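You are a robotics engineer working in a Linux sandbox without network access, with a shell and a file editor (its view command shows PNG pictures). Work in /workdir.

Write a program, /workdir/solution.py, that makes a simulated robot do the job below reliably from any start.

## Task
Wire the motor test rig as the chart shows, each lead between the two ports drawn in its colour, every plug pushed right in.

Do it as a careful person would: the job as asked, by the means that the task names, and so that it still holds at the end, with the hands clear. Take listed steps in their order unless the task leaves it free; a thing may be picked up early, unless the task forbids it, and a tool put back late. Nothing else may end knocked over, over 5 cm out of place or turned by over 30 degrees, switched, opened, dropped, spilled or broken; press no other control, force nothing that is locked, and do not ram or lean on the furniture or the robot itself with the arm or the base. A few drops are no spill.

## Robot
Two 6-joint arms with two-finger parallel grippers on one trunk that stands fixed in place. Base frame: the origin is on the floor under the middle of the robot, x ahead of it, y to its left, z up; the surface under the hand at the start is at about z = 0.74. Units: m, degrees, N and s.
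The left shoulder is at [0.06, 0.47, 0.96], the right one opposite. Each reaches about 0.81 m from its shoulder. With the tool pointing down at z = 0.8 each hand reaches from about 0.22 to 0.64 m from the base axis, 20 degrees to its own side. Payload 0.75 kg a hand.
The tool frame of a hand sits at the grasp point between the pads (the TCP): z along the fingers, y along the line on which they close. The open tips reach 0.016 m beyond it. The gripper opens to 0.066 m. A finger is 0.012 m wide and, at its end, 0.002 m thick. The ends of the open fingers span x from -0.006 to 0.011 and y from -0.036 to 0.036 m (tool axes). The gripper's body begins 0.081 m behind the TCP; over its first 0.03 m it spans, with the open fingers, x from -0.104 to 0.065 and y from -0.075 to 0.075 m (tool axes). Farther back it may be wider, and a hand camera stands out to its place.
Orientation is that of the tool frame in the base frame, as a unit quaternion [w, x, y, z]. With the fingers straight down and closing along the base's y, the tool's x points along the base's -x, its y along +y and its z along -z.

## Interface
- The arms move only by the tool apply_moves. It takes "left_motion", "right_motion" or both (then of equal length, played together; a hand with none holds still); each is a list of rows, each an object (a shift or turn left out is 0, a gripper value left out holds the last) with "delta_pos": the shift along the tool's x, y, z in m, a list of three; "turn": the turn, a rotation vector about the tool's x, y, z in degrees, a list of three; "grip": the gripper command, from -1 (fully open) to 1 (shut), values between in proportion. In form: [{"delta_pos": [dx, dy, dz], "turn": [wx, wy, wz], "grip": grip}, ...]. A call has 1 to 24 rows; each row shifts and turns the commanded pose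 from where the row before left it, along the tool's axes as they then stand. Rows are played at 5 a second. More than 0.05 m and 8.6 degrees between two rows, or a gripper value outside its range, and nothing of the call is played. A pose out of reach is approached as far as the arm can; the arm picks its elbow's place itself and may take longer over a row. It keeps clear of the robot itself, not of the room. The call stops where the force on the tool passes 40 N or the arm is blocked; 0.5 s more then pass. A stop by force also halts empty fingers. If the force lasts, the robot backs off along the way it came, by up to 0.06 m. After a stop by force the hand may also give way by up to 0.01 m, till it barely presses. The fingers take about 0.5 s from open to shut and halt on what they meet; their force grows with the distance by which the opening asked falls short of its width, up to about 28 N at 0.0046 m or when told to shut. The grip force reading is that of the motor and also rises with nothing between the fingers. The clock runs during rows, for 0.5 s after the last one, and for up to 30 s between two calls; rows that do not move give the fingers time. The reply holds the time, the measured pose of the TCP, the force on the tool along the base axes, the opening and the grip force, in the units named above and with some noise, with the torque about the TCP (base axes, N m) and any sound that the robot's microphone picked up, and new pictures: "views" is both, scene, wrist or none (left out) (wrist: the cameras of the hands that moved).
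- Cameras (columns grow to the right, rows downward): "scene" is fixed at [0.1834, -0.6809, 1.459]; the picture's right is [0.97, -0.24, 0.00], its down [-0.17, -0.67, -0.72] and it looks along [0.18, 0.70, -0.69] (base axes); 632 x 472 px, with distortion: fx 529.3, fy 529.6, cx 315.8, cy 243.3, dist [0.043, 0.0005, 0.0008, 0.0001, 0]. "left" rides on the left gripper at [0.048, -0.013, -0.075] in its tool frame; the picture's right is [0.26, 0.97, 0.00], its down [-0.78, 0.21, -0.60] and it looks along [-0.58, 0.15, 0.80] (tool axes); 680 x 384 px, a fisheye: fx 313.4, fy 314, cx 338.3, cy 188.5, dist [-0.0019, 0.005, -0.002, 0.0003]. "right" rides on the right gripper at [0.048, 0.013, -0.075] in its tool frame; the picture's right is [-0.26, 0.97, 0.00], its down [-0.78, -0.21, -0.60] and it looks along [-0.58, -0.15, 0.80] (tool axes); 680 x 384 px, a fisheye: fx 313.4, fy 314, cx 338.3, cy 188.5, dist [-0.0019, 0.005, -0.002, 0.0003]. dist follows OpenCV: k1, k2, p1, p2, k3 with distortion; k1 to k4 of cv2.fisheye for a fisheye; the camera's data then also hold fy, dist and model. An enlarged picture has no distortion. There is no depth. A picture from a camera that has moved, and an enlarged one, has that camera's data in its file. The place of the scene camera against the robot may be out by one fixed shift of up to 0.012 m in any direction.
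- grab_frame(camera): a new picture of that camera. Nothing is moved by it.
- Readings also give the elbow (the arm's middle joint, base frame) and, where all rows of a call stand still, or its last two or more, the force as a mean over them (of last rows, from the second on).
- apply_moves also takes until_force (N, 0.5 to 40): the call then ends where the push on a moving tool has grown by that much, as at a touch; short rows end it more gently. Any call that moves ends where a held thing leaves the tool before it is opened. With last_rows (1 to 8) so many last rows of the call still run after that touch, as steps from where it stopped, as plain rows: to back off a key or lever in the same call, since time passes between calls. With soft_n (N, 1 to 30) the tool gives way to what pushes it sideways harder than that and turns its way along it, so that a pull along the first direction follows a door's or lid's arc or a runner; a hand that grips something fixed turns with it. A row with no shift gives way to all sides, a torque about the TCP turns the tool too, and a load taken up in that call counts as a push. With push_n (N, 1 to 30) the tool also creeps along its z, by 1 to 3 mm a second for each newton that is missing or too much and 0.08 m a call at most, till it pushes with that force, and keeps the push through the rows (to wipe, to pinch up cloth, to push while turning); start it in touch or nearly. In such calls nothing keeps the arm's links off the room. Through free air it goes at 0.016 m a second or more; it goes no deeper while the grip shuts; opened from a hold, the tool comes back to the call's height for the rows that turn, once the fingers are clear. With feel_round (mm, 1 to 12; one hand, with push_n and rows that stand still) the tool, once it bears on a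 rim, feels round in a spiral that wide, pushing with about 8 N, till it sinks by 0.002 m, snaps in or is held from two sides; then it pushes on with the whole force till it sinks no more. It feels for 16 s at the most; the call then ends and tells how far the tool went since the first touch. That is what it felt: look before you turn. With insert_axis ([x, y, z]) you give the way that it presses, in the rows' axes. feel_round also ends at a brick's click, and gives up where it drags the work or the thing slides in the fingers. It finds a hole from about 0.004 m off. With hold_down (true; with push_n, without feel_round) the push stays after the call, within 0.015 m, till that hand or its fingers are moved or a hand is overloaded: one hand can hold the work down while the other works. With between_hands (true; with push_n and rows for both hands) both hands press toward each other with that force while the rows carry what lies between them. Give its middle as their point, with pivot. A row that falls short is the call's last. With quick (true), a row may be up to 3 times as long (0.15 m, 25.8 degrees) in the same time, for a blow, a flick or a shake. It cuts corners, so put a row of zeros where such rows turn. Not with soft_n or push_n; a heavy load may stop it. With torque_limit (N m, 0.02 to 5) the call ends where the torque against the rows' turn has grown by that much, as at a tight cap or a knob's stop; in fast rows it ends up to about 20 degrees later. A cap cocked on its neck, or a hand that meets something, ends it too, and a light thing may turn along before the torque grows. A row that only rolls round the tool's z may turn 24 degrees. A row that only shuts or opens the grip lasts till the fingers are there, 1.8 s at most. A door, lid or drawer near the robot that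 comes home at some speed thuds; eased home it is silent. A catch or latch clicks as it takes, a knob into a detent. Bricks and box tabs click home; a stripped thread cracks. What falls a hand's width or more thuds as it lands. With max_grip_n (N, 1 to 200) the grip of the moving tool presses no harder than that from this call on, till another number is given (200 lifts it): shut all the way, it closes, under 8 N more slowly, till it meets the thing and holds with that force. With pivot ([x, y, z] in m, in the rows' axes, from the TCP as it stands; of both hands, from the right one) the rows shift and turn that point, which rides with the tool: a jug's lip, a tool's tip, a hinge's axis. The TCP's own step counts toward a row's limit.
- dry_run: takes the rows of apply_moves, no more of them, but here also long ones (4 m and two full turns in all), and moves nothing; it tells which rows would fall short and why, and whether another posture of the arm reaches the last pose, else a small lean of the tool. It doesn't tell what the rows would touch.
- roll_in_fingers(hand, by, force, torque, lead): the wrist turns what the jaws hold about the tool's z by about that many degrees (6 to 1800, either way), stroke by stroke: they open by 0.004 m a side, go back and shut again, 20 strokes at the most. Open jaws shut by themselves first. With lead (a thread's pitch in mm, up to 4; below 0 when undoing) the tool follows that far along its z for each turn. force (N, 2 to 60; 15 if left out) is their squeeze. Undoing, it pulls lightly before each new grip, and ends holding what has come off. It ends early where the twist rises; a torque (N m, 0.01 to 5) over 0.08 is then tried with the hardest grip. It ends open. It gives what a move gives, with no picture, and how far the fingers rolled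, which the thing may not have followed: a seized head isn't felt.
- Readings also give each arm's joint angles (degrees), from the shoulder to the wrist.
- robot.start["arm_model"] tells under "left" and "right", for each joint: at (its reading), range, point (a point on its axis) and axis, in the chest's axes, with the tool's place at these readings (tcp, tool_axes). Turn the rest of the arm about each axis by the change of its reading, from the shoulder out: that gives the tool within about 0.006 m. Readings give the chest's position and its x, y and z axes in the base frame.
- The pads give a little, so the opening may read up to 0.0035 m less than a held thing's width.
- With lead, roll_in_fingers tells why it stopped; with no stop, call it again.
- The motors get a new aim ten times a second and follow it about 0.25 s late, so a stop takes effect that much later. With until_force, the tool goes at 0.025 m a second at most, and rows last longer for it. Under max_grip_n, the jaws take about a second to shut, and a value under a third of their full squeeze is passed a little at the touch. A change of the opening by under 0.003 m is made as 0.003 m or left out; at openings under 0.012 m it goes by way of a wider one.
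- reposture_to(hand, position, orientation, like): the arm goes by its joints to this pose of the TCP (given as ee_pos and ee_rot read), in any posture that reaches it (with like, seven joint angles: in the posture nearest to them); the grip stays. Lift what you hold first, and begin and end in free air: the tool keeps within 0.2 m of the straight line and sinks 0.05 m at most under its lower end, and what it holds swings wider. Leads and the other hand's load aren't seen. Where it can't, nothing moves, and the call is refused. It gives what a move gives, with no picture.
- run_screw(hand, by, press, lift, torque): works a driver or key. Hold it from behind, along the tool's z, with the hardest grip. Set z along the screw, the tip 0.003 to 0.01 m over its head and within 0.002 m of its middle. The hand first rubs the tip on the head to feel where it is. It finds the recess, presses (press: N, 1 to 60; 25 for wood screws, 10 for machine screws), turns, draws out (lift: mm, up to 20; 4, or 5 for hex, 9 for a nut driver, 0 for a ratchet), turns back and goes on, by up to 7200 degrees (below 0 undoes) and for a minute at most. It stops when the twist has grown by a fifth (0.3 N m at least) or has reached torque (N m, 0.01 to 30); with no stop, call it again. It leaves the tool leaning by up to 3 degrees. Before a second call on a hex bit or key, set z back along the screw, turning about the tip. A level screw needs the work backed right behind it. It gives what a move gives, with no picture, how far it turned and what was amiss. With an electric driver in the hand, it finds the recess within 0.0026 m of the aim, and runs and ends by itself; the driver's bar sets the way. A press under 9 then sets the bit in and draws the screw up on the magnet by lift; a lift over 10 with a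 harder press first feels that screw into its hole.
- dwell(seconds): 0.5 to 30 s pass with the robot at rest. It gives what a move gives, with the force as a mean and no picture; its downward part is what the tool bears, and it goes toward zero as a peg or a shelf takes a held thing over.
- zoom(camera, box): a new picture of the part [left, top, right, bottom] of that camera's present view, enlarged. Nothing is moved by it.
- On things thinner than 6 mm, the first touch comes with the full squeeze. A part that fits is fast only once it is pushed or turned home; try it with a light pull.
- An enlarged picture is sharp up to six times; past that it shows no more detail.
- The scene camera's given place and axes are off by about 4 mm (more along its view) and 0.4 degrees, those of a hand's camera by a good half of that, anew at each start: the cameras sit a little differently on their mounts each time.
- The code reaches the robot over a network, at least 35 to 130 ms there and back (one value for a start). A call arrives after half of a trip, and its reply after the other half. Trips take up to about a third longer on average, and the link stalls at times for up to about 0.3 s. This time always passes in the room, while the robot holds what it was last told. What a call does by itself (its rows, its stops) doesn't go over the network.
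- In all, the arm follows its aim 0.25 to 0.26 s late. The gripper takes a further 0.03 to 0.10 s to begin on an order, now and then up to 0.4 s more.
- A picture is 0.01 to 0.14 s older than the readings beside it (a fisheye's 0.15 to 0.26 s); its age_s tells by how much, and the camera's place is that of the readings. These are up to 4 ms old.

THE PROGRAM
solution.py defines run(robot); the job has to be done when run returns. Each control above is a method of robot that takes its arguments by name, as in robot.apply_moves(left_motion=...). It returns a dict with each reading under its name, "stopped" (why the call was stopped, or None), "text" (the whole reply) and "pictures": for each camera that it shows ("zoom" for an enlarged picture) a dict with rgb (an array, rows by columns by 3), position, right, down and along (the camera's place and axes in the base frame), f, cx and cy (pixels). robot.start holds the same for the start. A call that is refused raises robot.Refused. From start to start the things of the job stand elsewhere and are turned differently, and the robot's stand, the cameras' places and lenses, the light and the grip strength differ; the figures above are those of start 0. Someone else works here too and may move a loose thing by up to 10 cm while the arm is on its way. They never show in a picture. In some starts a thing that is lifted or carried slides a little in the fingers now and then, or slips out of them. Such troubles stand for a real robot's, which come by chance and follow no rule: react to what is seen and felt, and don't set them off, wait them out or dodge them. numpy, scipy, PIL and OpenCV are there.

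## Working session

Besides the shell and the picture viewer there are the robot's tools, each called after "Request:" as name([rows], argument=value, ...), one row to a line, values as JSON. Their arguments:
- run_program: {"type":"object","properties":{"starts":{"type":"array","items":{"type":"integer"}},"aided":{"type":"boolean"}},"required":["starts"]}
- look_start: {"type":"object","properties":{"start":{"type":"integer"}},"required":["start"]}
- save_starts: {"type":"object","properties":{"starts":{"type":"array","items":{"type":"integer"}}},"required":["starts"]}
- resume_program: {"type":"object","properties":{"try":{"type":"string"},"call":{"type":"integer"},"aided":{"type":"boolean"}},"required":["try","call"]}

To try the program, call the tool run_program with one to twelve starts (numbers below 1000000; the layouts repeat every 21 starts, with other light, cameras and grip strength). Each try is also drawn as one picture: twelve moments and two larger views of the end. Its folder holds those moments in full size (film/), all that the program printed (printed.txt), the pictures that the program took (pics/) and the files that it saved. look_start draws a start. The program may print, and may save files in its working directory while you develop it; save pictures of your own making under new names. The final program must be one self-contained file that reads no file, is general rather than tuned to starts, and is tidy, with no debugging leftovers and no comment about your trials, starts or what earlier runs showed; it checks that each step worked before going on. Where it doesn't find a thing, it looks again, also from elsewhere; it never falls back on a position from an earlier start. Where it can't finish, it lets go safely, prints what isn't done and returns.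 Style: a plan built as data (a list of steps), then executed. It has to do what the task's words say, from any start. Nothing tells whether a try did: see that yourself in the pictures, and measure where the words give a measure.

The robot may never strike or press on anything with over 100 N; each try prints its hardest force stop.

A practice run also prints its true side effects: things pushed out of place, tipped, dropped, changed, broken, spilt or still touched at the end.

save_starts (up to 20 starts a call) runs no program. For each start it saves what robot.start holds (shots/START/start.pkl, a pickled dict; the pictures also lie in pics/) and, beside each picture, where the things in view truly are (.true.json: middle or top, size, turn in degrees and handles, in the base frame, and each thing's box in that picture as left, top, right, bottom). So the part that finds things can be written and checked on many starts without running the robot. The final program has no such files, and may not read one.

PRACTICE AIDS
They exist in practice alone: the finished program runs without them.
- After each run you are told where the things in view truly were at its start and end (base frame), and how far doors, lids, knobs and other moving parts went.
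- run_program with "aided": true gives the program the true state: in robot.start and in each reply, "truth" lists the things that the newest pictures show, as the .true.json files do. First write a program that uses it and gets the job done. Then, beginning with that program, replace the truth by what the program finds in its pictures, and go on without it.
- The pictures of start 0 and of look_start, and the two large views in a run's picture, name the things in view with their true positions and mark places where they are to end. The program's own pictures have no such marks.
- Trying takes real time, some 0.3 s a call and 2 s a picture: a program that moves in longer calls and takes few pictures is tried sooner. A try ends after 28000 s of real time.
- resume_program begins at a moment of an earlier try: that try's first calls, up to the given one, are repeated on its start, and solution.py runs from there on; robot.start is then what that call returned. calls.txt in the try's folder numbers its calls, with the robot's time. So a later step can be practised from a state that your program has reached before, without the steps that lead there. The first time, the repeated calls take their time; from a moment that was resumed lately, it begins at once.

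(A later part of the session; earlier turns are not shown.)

```bash
cd /workdir && cat src/b_view.py
```

```text
# ---------------------------------------------------------------- pictures

class View:
    """A picture of a hand camera, with the pose and opening of the hand that took it."""

    def __init__(self, picture, tool, mount, opening):
        self.rgb = picture["rgb"]
        self.focal = np.array([picture["f"], picture.get("fy", picture["f"])])
        self.middle = np.array([picture["cx"], picture["cy"]])
        self.lens = np.array(picture["dist"]) if picture.get("model") == "fisheye" else None
        self.mount, self.opening = mount, opening
        self.set_tool(tool)
        self.smooth = cv2.GaussianBlur(self.rgb.astype(np.float32), (0, 0), 0.8)
        self.lab = cv2.cvtColor(self.smooth / 255, cv2.COLOR_RGB2Lab)
        self.cues = {}

    def set_tool(self, tool):
        self.tool = tool
        camera = tool @ self.mount
        self.eye, self.axes = camera[:3, 3], camera[:3, :3]

    def project(self, points):
        local = (np.asarray(points) - self.eye) @ self.axes
        if self.lens is None:
            flat = local[..., :2] / np.maximum(local[..., 2:], 1e-3)
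        else:
            radius = np.hypot(local[..., 0], local[..., 1]) + 1e-12
            angle = np.arctan2(radius, local[..., 2])
            bent = angle * np.polyval(np.r_[self.lens[::-1], 1], angle ** 2)
            flat = local[..., :2] * (bent / radius)[..., None]
        return flat * self.focal + self.middle

    def sample(self, points, image):
        pixels = self.project(points).astype(np.float32)
        count = pixels.size // 2
        table = np.zeros((count // 1024 + 1, 1024, 2), np.float32)
        table.reshape(-1, 2)[:count] = pixels.reshape(-1, 2)
        values = cv2.remap(image, table, None, cv2.INTER_LINEAR, borderMode=cv2.BORDER_REPLICATE)
        return values.reshape((-1,) + image.shape[2:])[:count].reshape(pixels.shape[:-1] + image.shape[2:])

    def pixel_size(self, point):
        return np.linalg.norm(point - self.eye) / self.focal[0]

    def finger_edges(self):
        """For each finger: its edges and the outward normals of the planes of sight through them."""
        for side in (1, -1):
            edges = placed(self.tool, (FINGER_EDGES + Y * self.opening / 2) * [1, side, 1])
            normals = unit(np.cross(edges[:, 0] - self.eye, edges[:, 1] - self.eye))
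            within = (edges[0, 0] + edges[2, 1]) / 2 - self.eye
            yield edges, -normals * np.sign(normals @ within)[:, None]

    def shows(self, points, margin=0.006):
        """Which points lie in the picture and clear of the fingers by that angle."""
        pixels, sight = self.project(points), unit(points - self.eye)
        seen = (pixels > 3).all(-1) & (pixels < np.array(self.rgb.shape[1::-1]) - 4).all(-1)
        seen &= sight @ self.axes[:, 2] > 0.5
        for _, normals in self.finger_edges():
            seen &= (sight @ normals.T).max(-1) > margin
        return seen

    def table_colour(self):
        spots = grid(X, Y, 0.12, 0.2, 0.004) + [self.tool[0, 3] - 0.03, self.tool[1, 3], TABLE]
        colours = self.sample(spots[self.shows(spots, 0.03)], self.smooth) + 3
        colours = colours[colours.min(1) > 0.62 * colours.max(1)]
        if len(colours) < 20:
            return np.full(3, 160.0)
        light = colours.sum(1)
        return np.median(colours[light >= 0.6 * np.percentile(light, 85)], 0)

    def cue(self, name):
        """An image that is about 1 higher on things of that colour than on the table."""
        if not self.cues:
            relative = (self.smooth + 3) / self.table_colour().astype(np.float32)
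            r, g, b = cv2.split(relative)
            top = np.maximum(np.maximum(r, g), b)
            light, scale = np.log((r + g + b) / 3), top + 0.08
            warmth = (g - b) / np.maximum(r - b, 0.02)
            self.cues = {
                "red": ramp((r - g) / scale, 0.15, 0.4) * ramp(warmth, 0.45, 0.25),
                "yellow": ramp((np.minimum(r, g) - b) / scale, 0.08, 0.28) * ramp(warmth, 0.4, 0.6),
                "green": ramp((g - np.maximum(r, b)) / scale, 0.08, 0.28),
                "blue": ramp((b - r) / scale, 0.15, 0.45) * ramp((b - g) / scale, 0.0, 0.15),
                "white": light / 0.3,
                "black": -light / 0.5,
                "brass": ramp((r - b) / scale, 0.1, 0.35) * ramp(warmth, 0.2, 0.4),
                "plain": ramp((top - np.minimum(np.minimum(r, g), b)) / scale, 0.4, 0.22),
            }
        return self.cues[name]

    def edge_offsets(self, points, normals, span, contrast=None):
        """How far along each normal the sharpest edge lies, and its step in colour.

        `contrast(inside, outside)` rates from 0 to 1 how well a pair of places suits the edge sought.
        """
        pixel = self.pixel_size(points.mean(0))
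        step = max(span / 20, 0.5 * pixel)
        count = int(span / step) + 3
        places = points[:, None] + normals[:, None] * (np.arange(-count, count + 1) * step)[:, None]
        colours = self.sample(places, self.lab) * [1, 1.5, 1.5]
        slope = np.linalg.norm(colours[:, 2:] - colours[:, :-2], axis=-1)
        rated = slope
        if contrast:
            apart = normals[:, None] * max(2 * pixel, 1.5 * step)
            rated = slope * contrast(places[:, 1:-1] - apart, places[:, 1:-1] + apart)
        row = np.arange(len(points))
        best = rated[:, 2:-2].argmax(1) + 2
        strength = rated[row, best] * max(1, pixel / step)
        best += np.stack([slope[row, best + k] for k in (-1, 0, 1)]).argmax(0) - 1
        low, peak, high = (slope[row, best + k] for k in (-1, 0, 1))
        fraction = np.clip(0.5 * (low - high) / np.minimum(low - 2 * peak + high, -1e-6), -1, 1)
        return (best + 1 - count + fraction) * step, strength


def camera_offset(view):
    """Where the camera truly sits against the open fingers: a shift in the tool frame, or None."""
    nominal, shade = view.mount, -np.log(view.lab[..., 0] + 5)
    shift = np.zeros(3)

    def darker_inside(inside, outside):
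        return ramp(view.sample(inside, shade) - view.sample(outside, shade), 0, 0.4)

    for span in (0.007, 0.005, 0.003, 0.0015, 0.001):
        t = np.linspace(0.12, 0.88, 14)[:, None]
        lines = [(a + t * (b - a), np.tile(normal, (len(t), 1)))
                 for edges, normals in view.finger_edges() for (a, b), normal in zip(edges, normals)]
        points, normals = map(np.concatenate, zip(*lines))
        offsets, _ = view.edge_offsets(points, normals, span, darker_inside)
        rows = -normals @ view.tool[:3, :3]
        change, _ = robust_solution(rows, offsets, np.ones(len(rows)), span / 3, np.eye(3) * 0.01, -shift)
        shift += change
        view.mount = shifted(nominal, shift)
        view.set_tool(view.tool)
    return shift if np.mean(np.abs(offsets - rows @ change) < 0.0005) > 0.75 else None


# ---------------------------------------------------------------- plugs

@dataclass
class Sighting:
    pose: np.ndarray
    score: float


def pin_size(colour):
    """Length and radius of the pin; the signal lead has a smaller one."""
    return (0.014, 0.00175) if colour == "white" else (0.016, 0.002)


def pin_tip(colour):
    return X * (BODY_HALF_LENGTH + pin_size(colour)[0])


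def plug_solids(eye, plug, colour, step):
    """Silhouettes of the body, pin, sleeve and start of the cord."""
    length, radius = pin_size(colour)
    half = np.array([BODY_HALF_LENGTH, BODY_HALF_WIDTH, BODY_HALF_WIDTH]) - BODY_ROUNDING
    turn = np.linspace(0, 2 * np.pi, 12, endpoint=False)
    circle, rear = np.c_[0 * turn, np.cos(turn), np.sin(turn)], -X * BODY_HALF_LENGTH
    solids = (
        (np.array(list(itertools.product((-1, 1), repeat=3))) * half, BODY_ROUNDING),
        (np.array([-rear, -rear + X * (length - radius)]), radius),
        (np.r_[rear + 0.0043 * circle, rear - X * SLEEVE_LENGTH + 0.0027 * circle], 0.0),
        (np.array([rear, rear - X * 0.025]), 0.0022),
    )
    return [outline(eye, placed(plug, corners), rounding, step) for corners, rounding in solids]


def clear_of(eye, solids, points, margin):
    clear = np.ones(points.shape[:-1], bool)
    for _, normals in solids:
        clear &= ((points - eye) @ normals.T).max(-1) > margin
    return clear


def plug_outline(view, plug, colour, step=0.0008):
    """The visible outline of a plug: points, normals and the part (0 body, 1 pin, 2 sleeve)."""
    solids = plug_solids(view.eye, plug, colour, step)
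    parts = []
    for i, (points, normals) in enumerate(solids[:3]):
        kept = clear_of(view.eye, solids[:i] + solids[i + 1:], points, 0.0005) & view.shows(points)
        parts.append((points[kept], normals[kept], np.full(kept.sum(), i)))
    return map(np.concatenate, zip(*parts))


def fit_plug(view, colour, guess, spread, spans=(0.0025, 0.002, 0.0015, 0.001, 0.0007)):
    """Fit the plug's outline to the edges in the picture.

    `spread` is how far it may be from the guess, along and about its own axes. The score is
    the share of the outline that has an edge.
    """
    own_axes = np.kron(np.eye(2), guess[:3, :3])
    pixel = view.pixel_size(guess[:3, 3])
    prior = own_axes @ np.diag((max(0.0004, 2 * pixel) / np.array(spread)) ** 2) @ own_axes.T
    plug = guess
    for span in spans:
        span = max(span, 2.5 * pixel)
        points, normals, part = plug_outline(view, plug, colour)
        if len(points) < 25:
            return Sighting(plug, 0.0)

        def contrast(inside, outside):
            body, pin = (view.sample(inside, view.cue(name)) - view.sample(outside, view.cue(name))
                         for name in (colour, "brass"))
            if colour in ("white", "black"):
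                body = 2 * np.maximum(body, -0.25 * body)
            return ramp(np.where(part[:, None] == 1, pin, body), -0.1, 0.5)

        offsets, strength = view.edge_offsets(points, normals, span, contrast)
        weights = ramp(strength, 0.5, 4) * np.where(part == 2, 0.4, 1)
        rows = np.c_[normals, np.cross(points - plug[:3, 3], normals)]
        step, _ = robust_solution(rows, offsets, weights, span / 3, prior, difference(guess, plug))
        plug = nudged(plug, step)
    matched = (np.abs(offsets - rows @ step) < max(0.0003, pixel)) & (strength > 1.5)
    return Sighting(plug, matched.mean())


def plug_spots(view, colour, centre, reach):
    """Places on the table where a patch of the colour is about as wide as a plug."""
    count = round(2 * reach / 0.001) + 1
    spots = (grid(X, Y, reach, reach, 0.001) + [centre[0], centre[1], TABLE + BODY_HALF_WIDTH]).reshape(count, count, 3)
    seen = view.shows(spots, 0.015) & (unit(spots - view.eye)[..., 2] < -0.35)
    cue = np.where(seen, view.sample(spots, view.cue(colour)), -1).astype(np.float32)
    if colour in ("white", "black"):
        cue[~seen] = 9
        disc = cv2.getStructuringElement(cv2.MORPH_ELLIPSE, (35, 35))
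        cue = cv2.morphologyEx(cue, cv2.MORPH_TOPHAT, disc) * view.sample(spots, view.cue("plain"))
    found = []
    for level in (0.4, 0.8):
        depth = cv2.distanceTransform(((cue > level) & seen).astype(np.uint8), cv2.DIST_L2, 5)
        depth = cv2.GaussianBlur(depth, (0, 0), 3)
        for i, j in np.argwhere((depth == cv2.dilate(depth, np.ones((13, 13)))) & (depth > 2.3) & (depth < 13)):
            if all(np.linalg.norm(spots[i, j] - other) > 0.008 for other in found):
                found.append(spots[i, j])
    return found


def match_plug(view, colour, spot, headings, shifts):
    """The best of these headings and shifts for a plug that lies flat near the spot."""
    sight = spot - view.eye
    smear = sight * [1, 1, 0] / abs(sight[2]) * (BODY_HALF_WIDTH - 0.001)
    along, across = np.array([-0.009, -0.003, 0.003, 0.009]), np.array([-0.0048, 0.0048])
    sides = [(np.c_[along, 0 * along + s * BODY_HALF_WIDTH], s * Y) for s in (1, -1)]
    sides += [(np.c_[0 * across + s * BODY_HALF_LENGTH, across], s * X) for s in (1, -1)]
    best = Sighting(None, -1.0)
    for heading in headings:
        axes = about(Z, heading)

        def mean(points, name):
            return view.sample(spot + shifts[:, None] + points, view.cue(name)).mean(1)

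        def on_axis(*positions):
            return np.outer(positions, axes[:, 0])

        steps = []
        for edge, normal in sides:
            normal = axes @ normal
            edge = edge @ axes[:, :2].T + smear * np.sign(smear @ normal)
            steps.append(np.clip(mean(edge - 0.0025 * normal, colour) - mean(edge + 0.0025 * normal, colour), -1, 1))
        fill = mean(on_axis(-0.01, -0.005, 0, 0.005, 0.01), "plain" if colour in ("white", "black") else colour)
        pin = mean(on_axis(0.021, 0.024, 0.026), "brass") - mean(on_axis(0.034, 0.038), "brass")
        cord = np.clip(mean(on_axis(-0.022, -0.028, -0.034), colour) - mean(on_axis(0.034, 0.038), colour), -1, 1)
        scores = fill * (0.4 * np.mean(steps, 0) + 0.2 * np.minimum(*steps[:2]) + 0.25 * pin + 0.15 * cord)
        if scores.max() > best.score:
            best = Sighting(pose(spot + shifts[scores.argmax()], axes), scores.max())
    return best


def heading_of(frame):
    return np.degrees(np.arctan2(frame[1, 0], frame[0, 0]))


LYING_SPREAD = (0.005, 0.005, 0.003, 0.12, 0.08, 0.2)


def fit_lying_plug(view, colour, flat):
    """Fit a plug that lies at about that pose, on the table or tilted on a cord."""
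    best = fit_plug(view, colour, flat, LYING_SPREAD)
    if 0.3 < best.score < 0.72:
        raised = shifted(flat, (view.eye - flat[:3, 3]) * 0.003 / (view.eye[2] - flat[2, 3]))
        for tilt in (about(Y, 0), about(Y, 13), about(Y, -13), about(X, 25), about(X, -25)):
            other = fit_plug(view, colour, raised @ pose(axes=tilt), LYING_SPREAD)
            if other.score - 0.05 > best.score:
                best = Sighting(other.pose, other.score - 0.05)
    return best


def find_plugs(view, colour, spots):
    """The plugs of that colour at these spots, best first. The outline decides which end is the pin."""
    found = []
    for spot in spots:
        first = match_plug(view, colour, spot, range(0, 360, 15), grid(X, Y, 0.008, 0.008, 0.002))
        for turn in (0, 180) if first.score > 0.25 else ():
            rough = match_plug(view, colour, first.pose[:3, 3], heading_of(first.pose) + turn + np.arange(-9, 10, 3),
                               grid(X, Y, 0.002, 0.002, 0.001))
            fitted = fit_lying_plug(view, colour, rough.pose)
            found.append(Sighting(fitted.pose, 0.7 * fitted.score + 0.3 * rough.score))
    distinct = []
    for plug in sorted(found, key=lambda plug: -plug.score):
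        if all(distance(plug.pose, other.pose) > 0.011 for other in distinct):
            distinct.append(plug)
    return distinct


class Clutter:
    """A map of what lies on the table round a point."""
    REACH, CELL = 0.16, 0.001

    def __init__(self, view, centre):
        self.corner = np.array(centre[:2]) - self.REACH
        count = round(2 * self.REACH / self.CELL) + 1
        spots = (grid(X, Y, self.REACH, self.REACH, self.CELL) + [*centre[:2], TABLE + 0.002]).reshape(count, count, 3)
        colours = view.sample(spots, view.lab)
        bare = cv2.medianBlur(np.clip(colours * [2, 1, 1] + [0, 128, 128], 0, 255).astype(np.uint8), 41)
        contrast = np.linalg.norm(colours - (bare - np.array([0, 128, 128])) / [2, 1, 1], axis=-1)
        things = cv2.morphologyEx((contrast > 7).astype(np.uint8), cv2.MORPH_OPEN, np.ones((3, 3)))
        self.map = np.where(view.shows(spots, 0.02), things, 0.3)

    def share(self, plug, along, across):
        """The covered share of two strips, left and right of a plug's axis, between these bounds."""
        strip = grid(X, Y, np.ptp(along) / 2, np.ptp(across) / 2, 0.0015) + [np.mean(along), np.mean(across), 0]
        points = placed(plug, np.r_[strip, strip * [1, -1, 1]])
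        cells = np.clip(((points[:, :2] - self.corner) / self.CELL).round().astype(int), 0, len(self.map) - 1)
        return self.map[cells[:, 1], cells[:, 0]].mean()

    def round_plug(self, place):
        """How much would be in the way of a plug laid at that place and of fingers beside it."""
        return self.share(place, (-0.03, 0.035), (0, 0.012)) + self.share(place, (-0.018, 0.018), (0, 0.024))


# ---------------------------------------------------------------- port rings

def ring_candidates(view):
    """Ring-like patches on upright planes ahead: (score, direction, box colour, is it red)."""
    radius = np.hypot(*np.mgrid[-14:15, -14:15])
    bands = [((radius >= a) & (radius <= b)).astype(np.float32) for a, b in ((0, 1.5), (4, 6.6), (9.8, 11.5))]
    y, z = np.meshgrid(np.arange(0.6, -0.45, -0.001), np.arange(0.86, 0.71, -0.001))
    found = []
    for x in (0.44, 0.47, 0.5, 0.535, 0.57, 0.61):
        points = np.stack([0 * y + x, y, z], -1)
        colours = view.sample(points, view.lab)
        hole, ring, panel = (cv2.filter2D(colours, -1, band / band.sum()) for band in bands)
        unevenness = sum(cv2.filter2D((colours ** 2).sum(-1), -1, band / band.sum()) - (mean ** 2).sum(-1)
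                         for band, mean in zip(bands[1:], (ring, panel)))
        holed = np.maximum(ramp((ring - hole)[..., 0] / (ring[..., 0] + 5), 0, 0.15), (panel - ring)[..., 0] > 5)
        score = np.linalg.norm(ring - panel, axis=-1) / np.sqrt(np.maximum(unevenness, 0) + 6) * holed
        score *= view.shows(points) & (unit(points - view.eye)[..., 0] > 0.4)
        for i, j in np.argwhere((score == cv2.dilate(score, np.ones((9, 9)))) & (score > 2.8)):
            light, _, yellowness = panel[i, j]
            box = "blue" if yellowness < -10 else "yellow" if yellowness > 30 else "white" if light > 50 else "dark"
            found.append((score[i, j], unit(points[i, j] - view.eye), box, ring[i, j, 1] > 20))
    distinct = []
    for candidate in sorted(found, key=lambda candidate: -candidate[0]):
        if all(np.linalg.norm(candidate[1] - other[1]) > 0.025 for other in distinct):
            distinct.append(candidate)
    return distinct[:18]


def find_port_row(view):
    """Match the row of ports to the ring-like patches: the ports' places, or None."""
    candidates = ring_candidates(view)
    sight = np.array([candidate[1] for candidate in candidates])
    worth = np.array([[min(score, 5) * (box == port_box) * (red == name.endswith("+")) for name, _, port_box in PORTS]
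                      for score, _, box, red in candidates])
    guesses = [(a, i, b, j, turn) for (a, i), (b, j) in itertools.product(np.argwhere(worth > 0), repeat=2)
               if j > i and sight[a] @ sight[b] < 0.999 for turn in range(-16, 17, 2)]
    if not guesses:
        return None
    a, i, b, j, turn = np.array(guesses).T
    normal = unit(np.cross(sight[a], sight[b]))
    along = np.c_[np.sin(np.radians(turn)), -np.cos(np.radians(turn)), 0 * turn]
    tilt = (along * normal).sum(1)
    along = unit(along - normal * tilt[:, None])
    reach = ((np.cross(sight[b], along) * normal).sum(1) * (PORT_ACROSS[j] - PORT_ACROSS[i])
             / (np.cross(sight[a], sight[b]) * normal).sum(1))
    rows = (sight[a] * reach[:, None])[:, None] + (PORT_ACROSS - PORT_ACROSS[i][:, None])[..., None] * along[:, None]
    rows = rows[(np.abs(tilt) < 0.17) & (reach > 0) & (np.abs(view.eye[2] + rows[:, 5, 2] - PORT_HEIGHT) < 0.05)]
    if not len(rows):
        return None
    miss = np.sqrt(np.maximum((rows ** 2).sum(-1, keepdims=True) - (rows @ sight.T) ** 2, 0))
    support = (worth.T * ramp(miss, 0.005, 0.001)).max(2).sum(1)
    return view.eye + rows[support.argmax()] if support.max() > 22 else None


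def measure_ring(view, centre, axes, search, solids=()):
    """Find a port's ring near that place, on a panel with these axes: centre and covariance, or None."""
    turn = np.linspace(0, 2 * np.pi, 90, endpoint=False)
    spokes = np.outer(np.cos(turn), axes[:, 1]) + np.outer(np.sin(turn), axes[:, 2])
    sight = unit(centre - view.eye)
    pixel = view.pixel_size(centre)
    blur = pixel / max(sight @ axes[:, 0], 0.1)
    if blur > 0.0022:
        return None

    def visible(points):
        return view.shows(points, 0.01) & clear_of(view.eye, solids, points, 0.001)

    shifts = grid(axes[:, 1], axes[:, 2], search, search, 0.0005)
    rim = centre + shifts[:, None] + spokes[::2] * RING_RADIUS
    apart = spokes[::2] * max(0.0007, 1.2 * blur)
    seen = visible(rim)[..., None]
    steps = (view.sample(rim - apart, view.lab) - view.sample(rim + apart, view.lab)) * seen
    mean = steps.sum(1) / np.maximum(seen.sum(1), 1)
    scatter = (((steps - mean[:, None]) * seen) ** 2).sum((1, 2)) / np.maximum(seen.sum((1, 2)), 1)
    score = np.linalg.norm(mean, axis=1) / np.sqrt(scatter + 16) * np.sqrt(seen.mean((1, 2)))
    if score.max() < 0.7:
        return None
    start = centre = centre + shifts[score.argmax()]
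    tint = view.lab @ (unit(mean[score.argmax()]) / np.linalg.norm(mean[score.argmax()])).astype(np.float32)

    def contrast(inside, outside):
        return ramp(view.sample(inside, tint) - view.sample(outside, tint), 0, 0.6)

    for span in (0.0015, 0.001, 0.0007):
        span = max(span, 2 * pixel)
        points = centre + spokes * RING_RADIUS
        seen = visible(points)
        if seen.mean() < 0.3:
            return None
        normals = unit(np.cross(np.cross(axes[:, 0], spokes[seen]), points[seen] - view.eye))
        offsets, strength = view.edge_offsets(points[seen], normals, span, contrast)
        shift, information = robust_solution(normals, offsets, ramp(strength, 0.3, 2), span / 3,
                                             np.eye(3) * (pixel / 0.01) ** 2, start - centre)
        centre = centre + shift
    matched = np.abs(offsets - normals @ shift) < max(0.0002, 0.7 * pixel)
    if matched.mean() < 0.7 or matched.sum() < 25:
        return None
    floor = np.eye(3) * (0.0001 ** 2 + (0.15 * pixel) ** 2)
    floor += np.outer(sight, sight) * (0.008 * np.linalg.norm(centre - view.eye)) ** 2
    return centre, np.linalg.inv(information + 1e-6 * np.eye(3)) * pixel ** 2 + floor
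```

```bash
cd /workdir && cat src/e_job.py
```

```text
# ---------------------------------------------------------------- the job

TRAVEL_HEIGHT = TABLE + 0.105
CARRY_HEIGHT = TABLE + 0.085
PAD = np.array([0.003, 0.0, 0.0125])  # the spot of the pads that should lie on the plug's axis
WORK_OPENING = 0.022
SURE = 0.7  # score from which a sighting counts
BEARABLE = 2.0  # cost up to which a plug goes to its port without being laid down on the way
ATTEMPTS = 15

# Ways to grip: where along the plug, height of the fingertips over its underside, opening
# on the way down. The later ones get past cords and plugs that lie beside or across it.
STYLES = ((-0.002, 0.0025, 0.024), (-0.007, 0.0025, 0.021), (0.003, 0.0025, 0.021),
          (-0.002, 0.005, 0.019), (-0.009, 0.005, 0.019), (0.006, 0.005, 0.019))


@dataclass
class Grip:
    cost: float
    arm: Arm = None
    pitch: float = 20.0
    roll: float = 0.0
    style: tuple = STYLES[0]

    def pose_on(self, plug):
        """The tool's pose for taking the plug."""
        spot, clearance, opening = self.style
        dip = np.clip(-np.degrees(np.arcsin(plug[2, 0])), -15, 15)
        axes = pose(axes=about(Z, heading_of(plug)) @ about(X, self.roll) @ leaning(self.pitch - dip))
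        middle = placed(plug, X * spot)
        tool = shifted(axes, middle - placed(axes, PAD))
        lowest = placed(tool, hand_points(opening - 0.004))[:, 2].min()
        return shifted(tool, Z * (max(middle[2] - BODY_HALF_WIDTH, TABLE - 0.002) + clearance - lowest))


def hand_points(opening):
    """Points on the outside of the fingers and the gripper's body, in the tool frame."""
    half = opening / 2
    finger = [(x, half + y, z) for z, xs, y in ((0.016, (-0.002, 0.008), 0.002), (0.0, (-0.008, 0.011), 0.009),
                                                (-0.02, (-0.015, 0.015), 0.018), (-0.05, (-0.026, 0.025), 0.032))
              for x in xs]
    body = [(x, y, -0.081) for x in np.linspace(-0.104, 0.065, 7) for y in (0.0, 0.04, 0.075)]
    points = np.array(finger + body)
    return np.r_[points, points * [1, -1, 1]]


def usual_hold(pitch):
    """A plug's pose in the tool frame when it is gripped as intended."""
    return inverse(Grip(0, pitch=pitch).pose_on(lying(0, 0, 0))) @ lying(0, 0, 0)


def levelled(hold):
    """The hold with the plug turned about its pin so that its sides face the fingers."""
    return hold @ pose(axes=about(X, -np.degrees(np.arctan2(hold[1, 2], hold[1, 1]))))


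def lying(x, y, heading):
    return pose([x, y, TABLE + BODY_HALF_WIDTH], about(Z, heading))


def over(tool, height):
    return shifted(tool, Z * (height - tool[2, 3]))


class Job:
    def __init__(self, robot):
        self.robot = robot
        self.arms = Arm(robot, "left"), Arm(robot, "right")
        self.rig = Rig(self.arms)
        self.wiring = {}  # colour -> its two ports
        self.loose = {colour: [] for colour in COLOURS}  # poses of the plugs seen on the table
        self.last_place = {}  # colour -> where to begin a search
        self.seated = set()  # ports whose plug is right in
        self.doubtful = set()  # ports in which there may be a plug that is not right in
        self.working = None
        self.hold = None  # pose of the plug in the working hand, in the tool frame
        self.clutter = None  # round the place from which it was taken
        self.misgrips = Counter()  # how often each style of grip has failed on the present plug

    # ---- getting about

    def park(self, arm):
        self.travel(arm, pose([0.33, 0.4 * arm.side, TABLE + 0.24], leaning(0)))

    def use(self, arm):
        """Make room for this arm by parking the other."""
        if self.working is not arm:
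            self.park(self.arms[arm is self.arms[0]])
            self.working = arm

    def travel(self, arm, target, height=TRAVEL_HEIGHT):
        """Go up, across in front of the rig, and down to the target."""
        start, rig = arm.tool, self.rig.frame
        if distance(start, target) < 0.03 and np.linalg.norm(difference(target, start)[3:]) < 0.2:
            return arm.move(target)
        ends = [over(tool, max(height, tool[2, 3])) for tool in (start, target)]
        depths = [placed(inverse(rig), tool[:3, 3])[0] + 0.06 for tool in ends]
        across = ends
        if max(depths) > 0.05 and abs(start[1, 3] - target[1, 3]) > 0.06:
            across = [shifted(tool, -rig[:3, 0] * max(depth, 0)) for tool, depth in zip(ends, depths)]
        posture = arm.posture(target)
        if posture is not None and abs(posture[5] - arm.angles[5]) > 2:
            middle = (across[0][:3, 3] + across[1][:3, 3]) / 2
            across = [across[0], pose(middle, arm.true_pose((posture + arm.angles) / 2)[:3, :3]), across[1]]
        way = [start, ends[0], *across, ends[1], target]
        arm.move(*[b for a, b in zip(way, way[1:]) if np.abs(difference(b, a)).max() > 0.002])

    def crowding(self, tool, opening):
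        """How deep the hand would reach into the rig, the chart or a seated plug."""
        blocks = [((0, -0.265, 0), (0.3, 0.34, 0.092)), ((0.01, -0.11, 0), (0.3, 0.11, 0.107)),
                  ((0.03, -0.222, 0), (0.08, -0.174, 0.16)), ((0.1, -0.265, 0), (0.4, 0.34, 0.5))]
        blocks += [((-0.04, -PORT_ACROSS[i] - 0.007, 0.038), (0, -PORT_ACROSS[i] + 0.007, 0.052)) for i in self.seated]
        points = placed(inverse(self.rig.frame) @ tool, hand_points(opening))
        return max(np.minimum(points - low, high - points).min(1).max() for low, high in blocks)

    def effort(self, arm, tool):
        """The cost of working at this pose: the arm's strain and the hand's nearness to the rig."""
        return arm.strain(tool) + max(0, self.crowding(tool, WORK_OPENING) + 0.006) / 0.004

    # ---- looking

    def calibrate(self, arm):
        """Find the camera's place against the fingers, then the arm's errors from views of the ports."""
        self.use(arm)
        for y in (0.34, 0.26, 0.42, 0.18):
            self.travel(arm, pose([0.34, y * arm.side, TABLE + 0.12], leaning(-10)))
            shift = camera_offset(arm.look(placed(arm.tool, [0, 0, 0.005]), 0.052))
            if shift is not None:
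                arm.mount = shifted(arm.given_mount, shift)
                break
        else:
            raise Setback(f"the {arm.name} camera does not show its fingers clearly")
        for y, yaw in ((0.06, 0), (0.16, -15), (0.04, 15), (0.25, 0)):
            self.travel(arm, pose([0.33, y * arm.side, TABLE + 0.18], about(Z, yaw * arm.side) @ leaning(32)))
            if len(self.rig.observe(arm, arm.look())) >= 6:
                break
        else:
            raise Setback(f"the {arm.name} camera does not find the ports")
        for back, y, height, yaw, pitch in ((0.15, 0.2, 0.15, -20, 20), (0.11, 0.14, 0.11, -35, 20),
                                            (0.1, 0.08, 0.11, 20, 25)):
            place = [self.rig.state[0] - back, y * arm.side, TABLE + height]
            self.travel(arm, pose(place, about(Z, yaw * arm.side) @ leaning(pitch)))
            self.rig.observe(arm, arm.look())

    def read_chart(self):
        """Point a hand at the chart and note which ports each colour joins."""
        arm = self.working
        middle = placed(self.rig.frame @ CHART, [0, 0, 0])
        for y, height, pitch in ((0.08, 0.22, 79), (0.14, 0.27, 68), (0.03, 0.18, 84), (0.2, 0.2, 72)):
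            place = np.array([0.34, y * arm.side, TABLE + height])
            yaw = np.degrees(np.arctan2(middle[1] - place[1], middle[0] - place[0] + 0.07))
            self.travel(arm, pose(place, about(Z, yaw) @ leaning(pitch)))
            self.wiring = wiring_on_chart(arm.look(middle, 0.22), self.rig.frame @ CHART)
            if self.wiring:
                return
        raise Setback("the chart cannot be read")

    def empty_ports(self):
        return sorted(set(range(len(PORTS))) - self.seated - self.doubtful)

    def free_spots(self, view, spots):
        """Those spots whose line of sight meets neither the rig nor a seated plug."""
        to_rig, free = inverse(self.rig.frame), []
        eye = placed(to_rig, view.eye)
        for spot in spots:
            place = placed(to_rig, spot)
            crossing = eye + (place - eye) * np.clip(-eye[0] / (place - eye)[0], 0, 1)
            if place[0] > -0.004 and any(-0.268 < y < 0.343 for y in (place[1], crossing[1])):
                continue
            plugs = [placed(self.rig.port(i), -X * BODY_HALF_LENGTH) - view.eye for i in self.seated]
            if all(np.linalg.norm(np.cross(plug, unit(spot - view.eye))) > 0.014 for plug in plugs):
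                free.append(spot)
        return free

    def look_down(self, point, arms=None):
        """A view of the table round a point, or None if no hand gets there."""
        options = []
        for arm, pitch, yaw in itertools.product(arms or self.arms, (5, -5, 15, 25), (0, 25)):
            axes = pose(axes=about(Z, -yaw * arm.side) @ leaning(pitch))
            ahead = arm.mount[:3, 3] + 0.225 * unit(np.array([-0.42, -0.13 * np.sign(arm.mount[1, 3]), 1]))
            tool = shifted(axes, [point[0], point[1], TABLE] - placed(axes, ahead))
            tool = over(tool, max(tool[2, 3], TRAVEL_HEIGHT))
            cost = arm.strain(tool) + abs(pitch - 5) / 30 + yaw / 40 + 0.3 * (arm is not self.working)
            options.append((cost + 100 * max(0, self.crowding(tool, FULL_OPENING) + 0.015), arm, tool))
        cost, arm, tool = min(options, key=lambda option: option[0])
        if cost > 5:
            return None
        self.use(arm)
        self.travel(arm, tool)
        if arm.opening < FULL_OPENING - 0.004:
            arm.grip(FULL_OPENING)
        view = arm.look(np.array([point[0] + 0.01, point[1], TABLE]), 0.115)
        self.rig.observe(arm, view, self.empty_ports())
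        return view

    def note_plugs(self, point, colours, least=SURE):
        """Look at the table round a point and note the plugs of these colours there."""
        view = self.look_down(point)
        for colour in colours if view else ():
            found = find_plugs(view, colour, self.free_spots(view, plug_spots(view, colour, point, 0.17)))
            found = [plug.pose for plug in found if plug.score > least]
            self.loose[colour] = found + [
                old for old in self.loose[colour]
                if not view.shows(placed(old, [X * 0.035, -X * 0.035]), 0.05).all()
                and all(distance(old, new) > 0.012 for new in found)]

    def survey(self):
        for y in np.arange(0.46, -0.4, -0.12):
            self.note_plugs([self.rig.state[0] - 0.11, y], COLOURS)

    def search(self, colour):
        """Look over the table, outwards from where the lead last was, until a loose plug shows."""
        face, middle = self.rig.state[:2]
        start = self.last_place.get(colour, np.array([face - 0.1, middle, TABLE]))[:2]
        points = [(face - back, y) for back in (0.07, 0.19, 0.3) for y in np.arange(-0.56, 0.7, 0.14)]
        points += [(face + 0.05, middle + y) for y in (0.42, -0.35)]
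        points.sort(key=lambda point: np.linalg.norm(point - start))
        for least, count in ((SURE, 5), (SURE - 0.15, len(points))):
            for point in [(min(start[0], face - 0.07), start[1])] + points[:count]:
                self.note_plugs(point, [colour], least)
                if self.loose[colour]:
                    return
        raise Setback(f"no loose {colour} plug is seen")

    def look_closely(self, arm, colour, plug):
        """Find again, from close by, the plug that was last seen at that pose."""
        view = arm.look(plug[:3, 3], 0.07)
        self.rig.observe(arm, view, self.empty_ports())
        self.clutter = Clutter(view, plug[:3, 3])
        spots = self.free_spots(view, plug_spots(view, colour, plug[:3, 3], 0.09))
        found = find_plugs(view, colour, [plug[:3, 3]] + [s for s in spots if np.linalg.norm(s - plug[:3, 3]) > 0.008])
        found = [each.pose for each in found if each.score > SURE - 0.15]
        if not found:
            raise Setback(f"the {colour} plug is not where it was seen")
        return min(found, key=lambda each: distance(each, plug))

    def measure_hold(self, colour, view, least):
        """Fit the held plug to the picture; if it has slid in the fingers, look for it further off."""
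        spread = (0.0015, 0.0005, 0.0015, 0.02, 0.06, 0.02)
        best = fit_plug(view, colour, view.tool @ self.hold, spread)
        if best.score < 0.6:
            for along, up, tilt in itertools.product((-0.004, 0, 0.004), (-0.003, 0, 0.003), (-10, 0, 10)):
                guess = view.tool @ self.hold @ pose([along, 0, up], about(Y, tilt))
                other = fit_plug(view, colour, guess, spread)
                if other.score > best.score + 0.05:
                    best = other
        if best.score < least:
            raise Setback(f"the {colour} plug is not seen in the fingers")
        self.hold = inverse(view.tool) @ best.pose

    # ---- taking and laying down

    def seat_pose(self, port, hold, roll, gap=0.0):
        """The tool's pose with the held plug in line with the port, short of home by the gap."""
        return self.rig.port(port) @ pose(-X * (BODY_HALF_LENGTH + gap), about(X, roll)) @ inverse(levelled(hold))

    def best_roll(self, arm, port, hold):
        """(cost, degrees) of the least awkward turn about the pin for going into the port."""
        return min((arm.strain(self.seat_pose(port, hold, roll)) + (roll / 20) ** 2, roll)
                   for roll in np.arange(0, 25, 6) * -arm.side)

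    def best_grip(self, plug, port=None):
        """The best way to take the plug; if a port is given, so that it can go straight in there."""
        options = [Grip(np.inf)]
        for arm, pitch in itertools.product(self.arms, (15, 20, 25, 30) + ((-10, 0, 10) if port is None else ())):
            cost = ((pitch - 20) / 15) ** 2 + (0 if port is None else self.best_roll(arm, port, usual_hold(pitch))[0])
            for roll in (0, -8, 8) if cost < np.inf else ():
                grip = Grip(cost + abs(roll) / 8, arm, pitch, roll)
                grip.cost += self.effort(arm, grip.pose_on(plug))
                options.append(grip)
        return min(options, key=lambda grip: grip.cost)

    def forget(self, colour, plug):
        self.loose[colour] = [other for other in self.loose[colour] if distance(other, plug) > 0.011]

    def approach(self, grip, colour, plug):
        """Bring the hand over the plug and choose how to grip it; returns its pose as seen from there."""
        self.use(grip.arm)
        self.forget(colour, plug)
        self.last_place[colour] = plug[:3, 3]
        self.travel(grip.arm, shifted(grip.pose_on(plug), 0.05 * Z - 0.01 * plug[:3, 0]))
        seen = self.look_closely(grip.arm, colour, plug)
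        self.forget(colour, seen)
        if distance(seen, plug) > 0.012 or seen[:3, 0] @ plug[:3, 0] < 0.97:
            self.loose[colour].append(seen)
            raise Setback(f"the {colour} plug has moved")

        def drawback(style):
            spot, clearance, opening = style
            covered = self.clutter.share(seen, (spot - 0.007, spot + 0.007), (0.0095, opening / 2 + 0.004))
            crowded = self.crowding(replace(grip, style=style).pose_on(seen), opening) + 0.003
            return (covered * (6 if clearance < 0.004 else 3) + 0.12 * STYLES.index(style) + self.misgrips[style]
                    + max(crowded, 0) / 0.002)

        grip.style = min(STYLES, key=drawback)
        return seen

    def grasp(self, grip, colour, plug):
        """Come down on the plug from just above it and shut the fingers on its body."""
        arm, tool = grip.arm, grip.pose_on(plug)
        arm.move(shifted(tool, 0.028 * Z), step=0.012, opening=grip.style[2])
        arm.move(shifted(tool, 0.011 * Z), step=0.008)
        between = fit_plug(arm.look(plug[:3, 3], 0.036), colour, plug, (0.003, 0.003, 0.002, 0.1, 0.05, 0.06),
                           (0.004, 0.003, 0.002, 0.001, 0.0007))
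        if between.score < 0.4:
            raise Setback(f"the {colour} plug is not between the fingers")
        tool = grip.pose_on(between.pose)
        for _ in range(2):
            arm.move(tool, step=0.005, free=False)
            if distance(tool, arm.tool) < 0.0018:
                break
        arm.grip(0)
        if not 0.0085 < arm.opening < 0.0135:
            raise Setback(f"the fingers closed to {arm.opening * 1000:.1f} mm on the {colour} plug")
        hold = inverse(arm.tool) @ between.pose
        self.hold = pose(hold[:3, 3] * [1, 0, 1], rotation(Y * np.arctan2(hold[2, 0], -hold[0, 0])) @ leaning(0))

    def pick(self, grip, colour, plug):
        """Take the plug off the table, drawing it out backwards if a cord may lie over its pin."""
        arm, plug = grip.arm, self.approach(grip, colour, plug)
        self.misgrips[grip.style] += 1
        self.grasp(grip, colour, plug)
        way = [shifted(arm.tool, 0.004 * Z)]
        if self.clutter.share(plug, (0.004, 0.03), (0.0095, 0.016)) > 0.1:
            drawn = shifted(way[0], -0.04 * unit(plug[:3, 0] * [1, 1, 0]))
            way += [drawn] if self.effort(arm, drawn) < 2 else []
        arm.move(*way, over(way[-1], TABLE + 0.055), step=0.01)
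        self.measure_hold(colour, arm.look(placed(arm.tool, self.hold[:3, 3]), 0.034), 0.55)

    def release(self, arm):
        """Open the fingers and lift the hand clear."""
        arm.grip(max(WORK_OPENING, arm.opening + 0.004))
        self.hold = None
        arm.move(shifted(arm.tool, 0.022 * (Z - arm.tool[:3, 2])), step=0.011)
        arm.grip(FULL_OPENING)

    def lay_down(self, arm, colour, place):
        tool = place @ inverse(levelled(self.hold))
        tool = shifted(tool, Z * max(0, TABLE + 0.002 - placed(tool, hand_points(WORK_OPENING))[:, 2].min()))
        self.travel(arm, shifted(tool, 0.02 * Z), CARRY_HEIGHT)
        arm.move(tool, step=0.006, free=False)
        self.release(arm)
        self.loose[colour].append(place)

    def clear_place(self, clutter, reach, headings, cost_of):
        """The best place for a plug near the middle of a map; `cost_of` rates it for the arms."""
        middle = clutter.corner + clutter.REACH
        places = [lying(*(middle + spot[:2]), heading) for spot in grid(X, Y, *reach, 0.0125) for heading in headings]
        costs = [12 * clutter.round_plug(place) + 4 * np.linalg.norm(place[:2, 3] - middle)
                 + abs(heading_of(place)) / 90 + 4 * ramp(place[0, 3] - self.rig.state[0], -0.11, -0.05)
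                 for place in places]
        best_cost, best = np.inf, None
        for i in np.argsort(costs):
            if costs[i] < best_cost:
                cost = costs[i] + cost_of(places[i])
                if cost < best_cost:
                    best_cost, best = cost, places[i]
        if best is None:
            raise Setback("there is no place to lay the plug down")
        return best

    def relay(self, colour, plug, port):
        """Move the plug to a clear place from which one arm can take it straight to the port."""
        grip = self.best_grip(plug)
        if grip.cost > 8:
            self.forget(colour, plug)
            raise Setback(f"the {colour} plug lies where it cannot be gripped")
        taker = min(self.arms, key=lambda arm: self.best_roll(arm, port, usual_hold(20))[0])
        middle = np.array([self.rig.state[0] - 0.15, 0.0])
        if taker is grip.arm:
            middle[1] = taker.side * np.clip(taker.side * plug[1, 3], 0.08, 0.4)
        swing = pose(axes=about(Z, 25 * np.sign(middle[1] - plug[1, 3])))

        def cost_of(place):
            sprung = shifted(place @ swing, -0.012 * taker.side * Y)
            return self.effort(grip.arm, grip.pose_on(place)) / 2 + self.effort(taker, Grip(0).pose_on(sprung))

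        clutter = Clutter(self.look_down(middle, [grip.arm]), middle)
        place = self.clear_place(clutter, (0.075, 0.0875), (-30, -15, 0, 15, 30), cost_of)
        self.pick(grip, colour, plug)
        self.lay_down(grip.arm, colour, place)

    # ---- plugging in

    def tip_in_port(self, arm, colour, port):
        return placed(inverse(self.rig.port(port)) @ arm.tool @ self.hold, pin_tip(colour))

    def check_hold(self, arm, colour, port):
        """The turn about the pin with which to go in, provided the plug sits well enough for that."""
        cost, roll = self.best_roll(arm, port, self.hold)
        along, height = placed(inverse(self.hold), PAD)[::2]
        if (cost > 4 * BEARABLE or height > 0.0055 or not -0.0115 < along < 0.008
                or self.crowding(self.seat_pose(port, self.hold, roll), 0.011) > -0.001):
            raise Setback(f"the {colour} plug sits badly in the fingers")
        return roll

    def look_at_pin(self, arm, colour, port):
        """Measure the held plug and the port's ring in one picture; returns whether the ring showed."""
        view = arm.look(placed(arm.tool @ self.hold, 0.008 * X), 0.036)
        self.measure_hold(colour, view, 0.35)
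        return self.rig.observe(arm, view, [port], plug_solids(view.eye, view.tool @ self.hold, colour, 0.003))

    def line_up(self, arm, colour, port, roll):
        """Bring the pin's tip to just before the middle of the port, by sight."""
        for gap in (0.014, 0.006) + (0.003,) * 6:
            arm.move(self.seat_pose(port, self.hold, roll, pin_size(colour)[0] + gap), step=0.006)
            seen = self.look_at_pin(arm, colour, port)
            self.check_hold(arm, colour, port)
            if gap < 0.01 and seen and np.linalg.norm(self.tip_in_port(arm, colour, port)[1:]) < 0.0016 - 0.15 * gap:
                return

    def push_home(self, arm, colour, port, roll):
        """Push along the pin, rocking it a little so that it does not bind, until the plug snaps in."""
        axis, tip = self.rig.frame[:3, 0], placed(self.hold, pin_tip(colour))
        pivot, force = self.rig.port(port) @ pose(0.005 * X), 3
        seat = inverse(pivot) @ self.seat_pose(port, self.hold, roll, 0.002)
        turns = [about(about(X, 45 * i) @ Y, 1.7) for i in range(11)] + [np.eye(3)]
        for harder in (13, 16, 16, 19, 22):
            arm.push([pivot @ pose(axes=turn) @ seat for turn in turns], tip, force * axis, harder * axis)
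            force, snapped = harder, "snap" in arm.heard
            if snapped:
                break
        arm.push([arm.tool], tip, force * axis, 0 * axis)
        if not snapped:
            self.look_at_pin(arm, colour, port)
        return snapped or self.tip_in_port(arm, colour, port)[0] > pin_size(colour)[0] - 0.0005

    def plug_in(self, arm, colour, port):
        roll = self.check_hold(arm, colour, port)
        length, axis = pin_size(colour)[0], self.rig.frame[:3, 0]
        self.travel(arm, self.seat_pose(port, self.hold, roll, length + 0.022), CARRY_HEIGHT)
        self.doubtful.add(port)
        for _ in range(3):
            self.line_up(arm, colour, port, roll)
            arm.push([self.seat_pose(port, self.hold, roll, length - 0.008)], placed(self.hold, pin_tip(colour)),
                     0 * axis, 3 * axis)
            if self.tip_in_port(arm, colour, port)[0] > 0.0038 and self.push_home(arm, colour, port, roll):
                return self.release(arm)
            self.draw_back(arm, colour, port)
        raise Setback(f"the {colour} plug does not go in")

    def draw_back(self, arm, colour, port):
        """Pull the held plug straight out of the port."""
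        depth, across, up = self.tip_in_port(arm, colour, port)
        if depth > -0.012 and np.hypot(across, up) < 0.02:
            arm.move(shifted(arm.tool, -self.rig.frame[:3, 0] * (depth + 0.016)), step=0.004, free=False)

    def inspect(self, colour, port):
        """Look at the port from above: the grip for the plug in it and the plug's pose, or None."""
        home = self.rig.port(port) @ pose(-X * BODY_HALF_LENGTH)
        options = [Grip(self.best_roll(arm, port, usual_hold(20))[0] + 0.5 * (arm is not self.working), arm,
                        roll=self.best_roll(arm, port, usual_hold(20))[1]) for arm in self.arms]
        grip = min(options, key=lambda option: option.cost)
        self.use(grip.arm)
        for back in (0.0, 0.02):
            tool = shifted(grip.pose_on(home), 0.04 * Z - (0.012 + back) * X)
            if distance(tool, grip.arm.tool) > 0.018:
                self.travel(grip.arm, tool, CARRY_HEIGHT)
            view = grip.arm.look(home[:3, 3], 0.05)
            self.rig.observe(grip.arm, view, self.empty_ports())
            home = self.rig.port(port) @ pose(-X * BODY_HALF_LENGTH)
            fits = [fit_plug(view, colour, home @ pose(-X * gap, about(X, roll)), (0.003, 0.0015, 0.0007, 0.2, 0.02, 0.02))
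                    for gap in (0, 0.005, 0.01) for roll in (0, 22, -22, 45)]
            best = max(fits, key=lambda fit: fit.score)
            if best.score > 0.5:
                return grip, best.pose
        return None

    def make_sure(self, colour, port):
        """Whether the port has its plug; one that stands out is pushed home first."""
        found = self.inspect(colour, port)
        if found:
            grip, plug = found
            if placed(inverse(self.rig.port(port)), plug[:3, 3])[0] < -BODY_HALF_LENGTH - 0.0025:
                self.grasp(grip, colour, plug)
                if not self.push_home(grip.arm, colour, port, grip.roll):
                    raise Setback(f"the {colour} plug does not go right in")
                self.release(grip.arm)
            self.seated.add(port)
        self.doubtful.discard(port)
        return bool(found)

    def recover(self, colour, port):
        """After a setback, put back what the working hand holds, and lift the hand."""
        arm = self.working
        if arm.shut:
            self.last_place[colour] = arm.tool[:3, 3]
        if self.hold is not None and arm.opening > 0.002:
            self.draw_back(arm, colour, port)
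            hold = inverse(levelled(self.hold))
            headings = np.unique(np.round(np.linspace(0, heading_of(arm.tool @ self.hold), 4) / 15) * 15)
            self.lay_down(arm, colour, self.clear_place(self.clutter, (0.0625, 0.0625), headings,
                                                        lambda place: self.effort(arm, place @ hold)))
        elif arm.opening < FULL_OPENING - 0.004:
            self.release(arm)

    def fetch(self, colour, port, side):
        """Take a loose plug into the port, or one stage towards it."""
        if not self.loose[colour]:
            self.search(colour)
        plug = max(self.loose[colour], key=lambda plug: side * plug[1, 3])
        grip = self.best_grip(plug, port)
        if grip.cost > BEARABLE + min(self.best_roll(arm, port, usual_hold(20))[0] for arm in self.arms):
            self.relay(colour, plug, port)
            self.misgrips.clear()
        else:
            self.pick(grip, colour, plug)
            self.plug_in(grip.arm, colour, port)

    def connect(self, colour, port, side):
        """See to it that the port has its plug right in: of two loose ones the left if `side` is 1."""
        if port in self.seated:
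            self.seated.remove(port)
            self.doubtful.add(port)
        self.misgrips.clear()
        troubled = False
        for _ in range(ATTEMPTS):
            try:
                if troubled:
                    self.recover(colour, port)
                    troubled = False
                if port in self.doubtful and self.make_sure(colour, port):
                    return
                self.fetch(colour, port, side)
            except Setback as setback:
                print(f"{PORTS[port][0]}: {setback}")
                troubled = True
        self.recover(colour, port)
        raise Setback(f"the {colour} plug is not in {PORTS[port][0]}")
```

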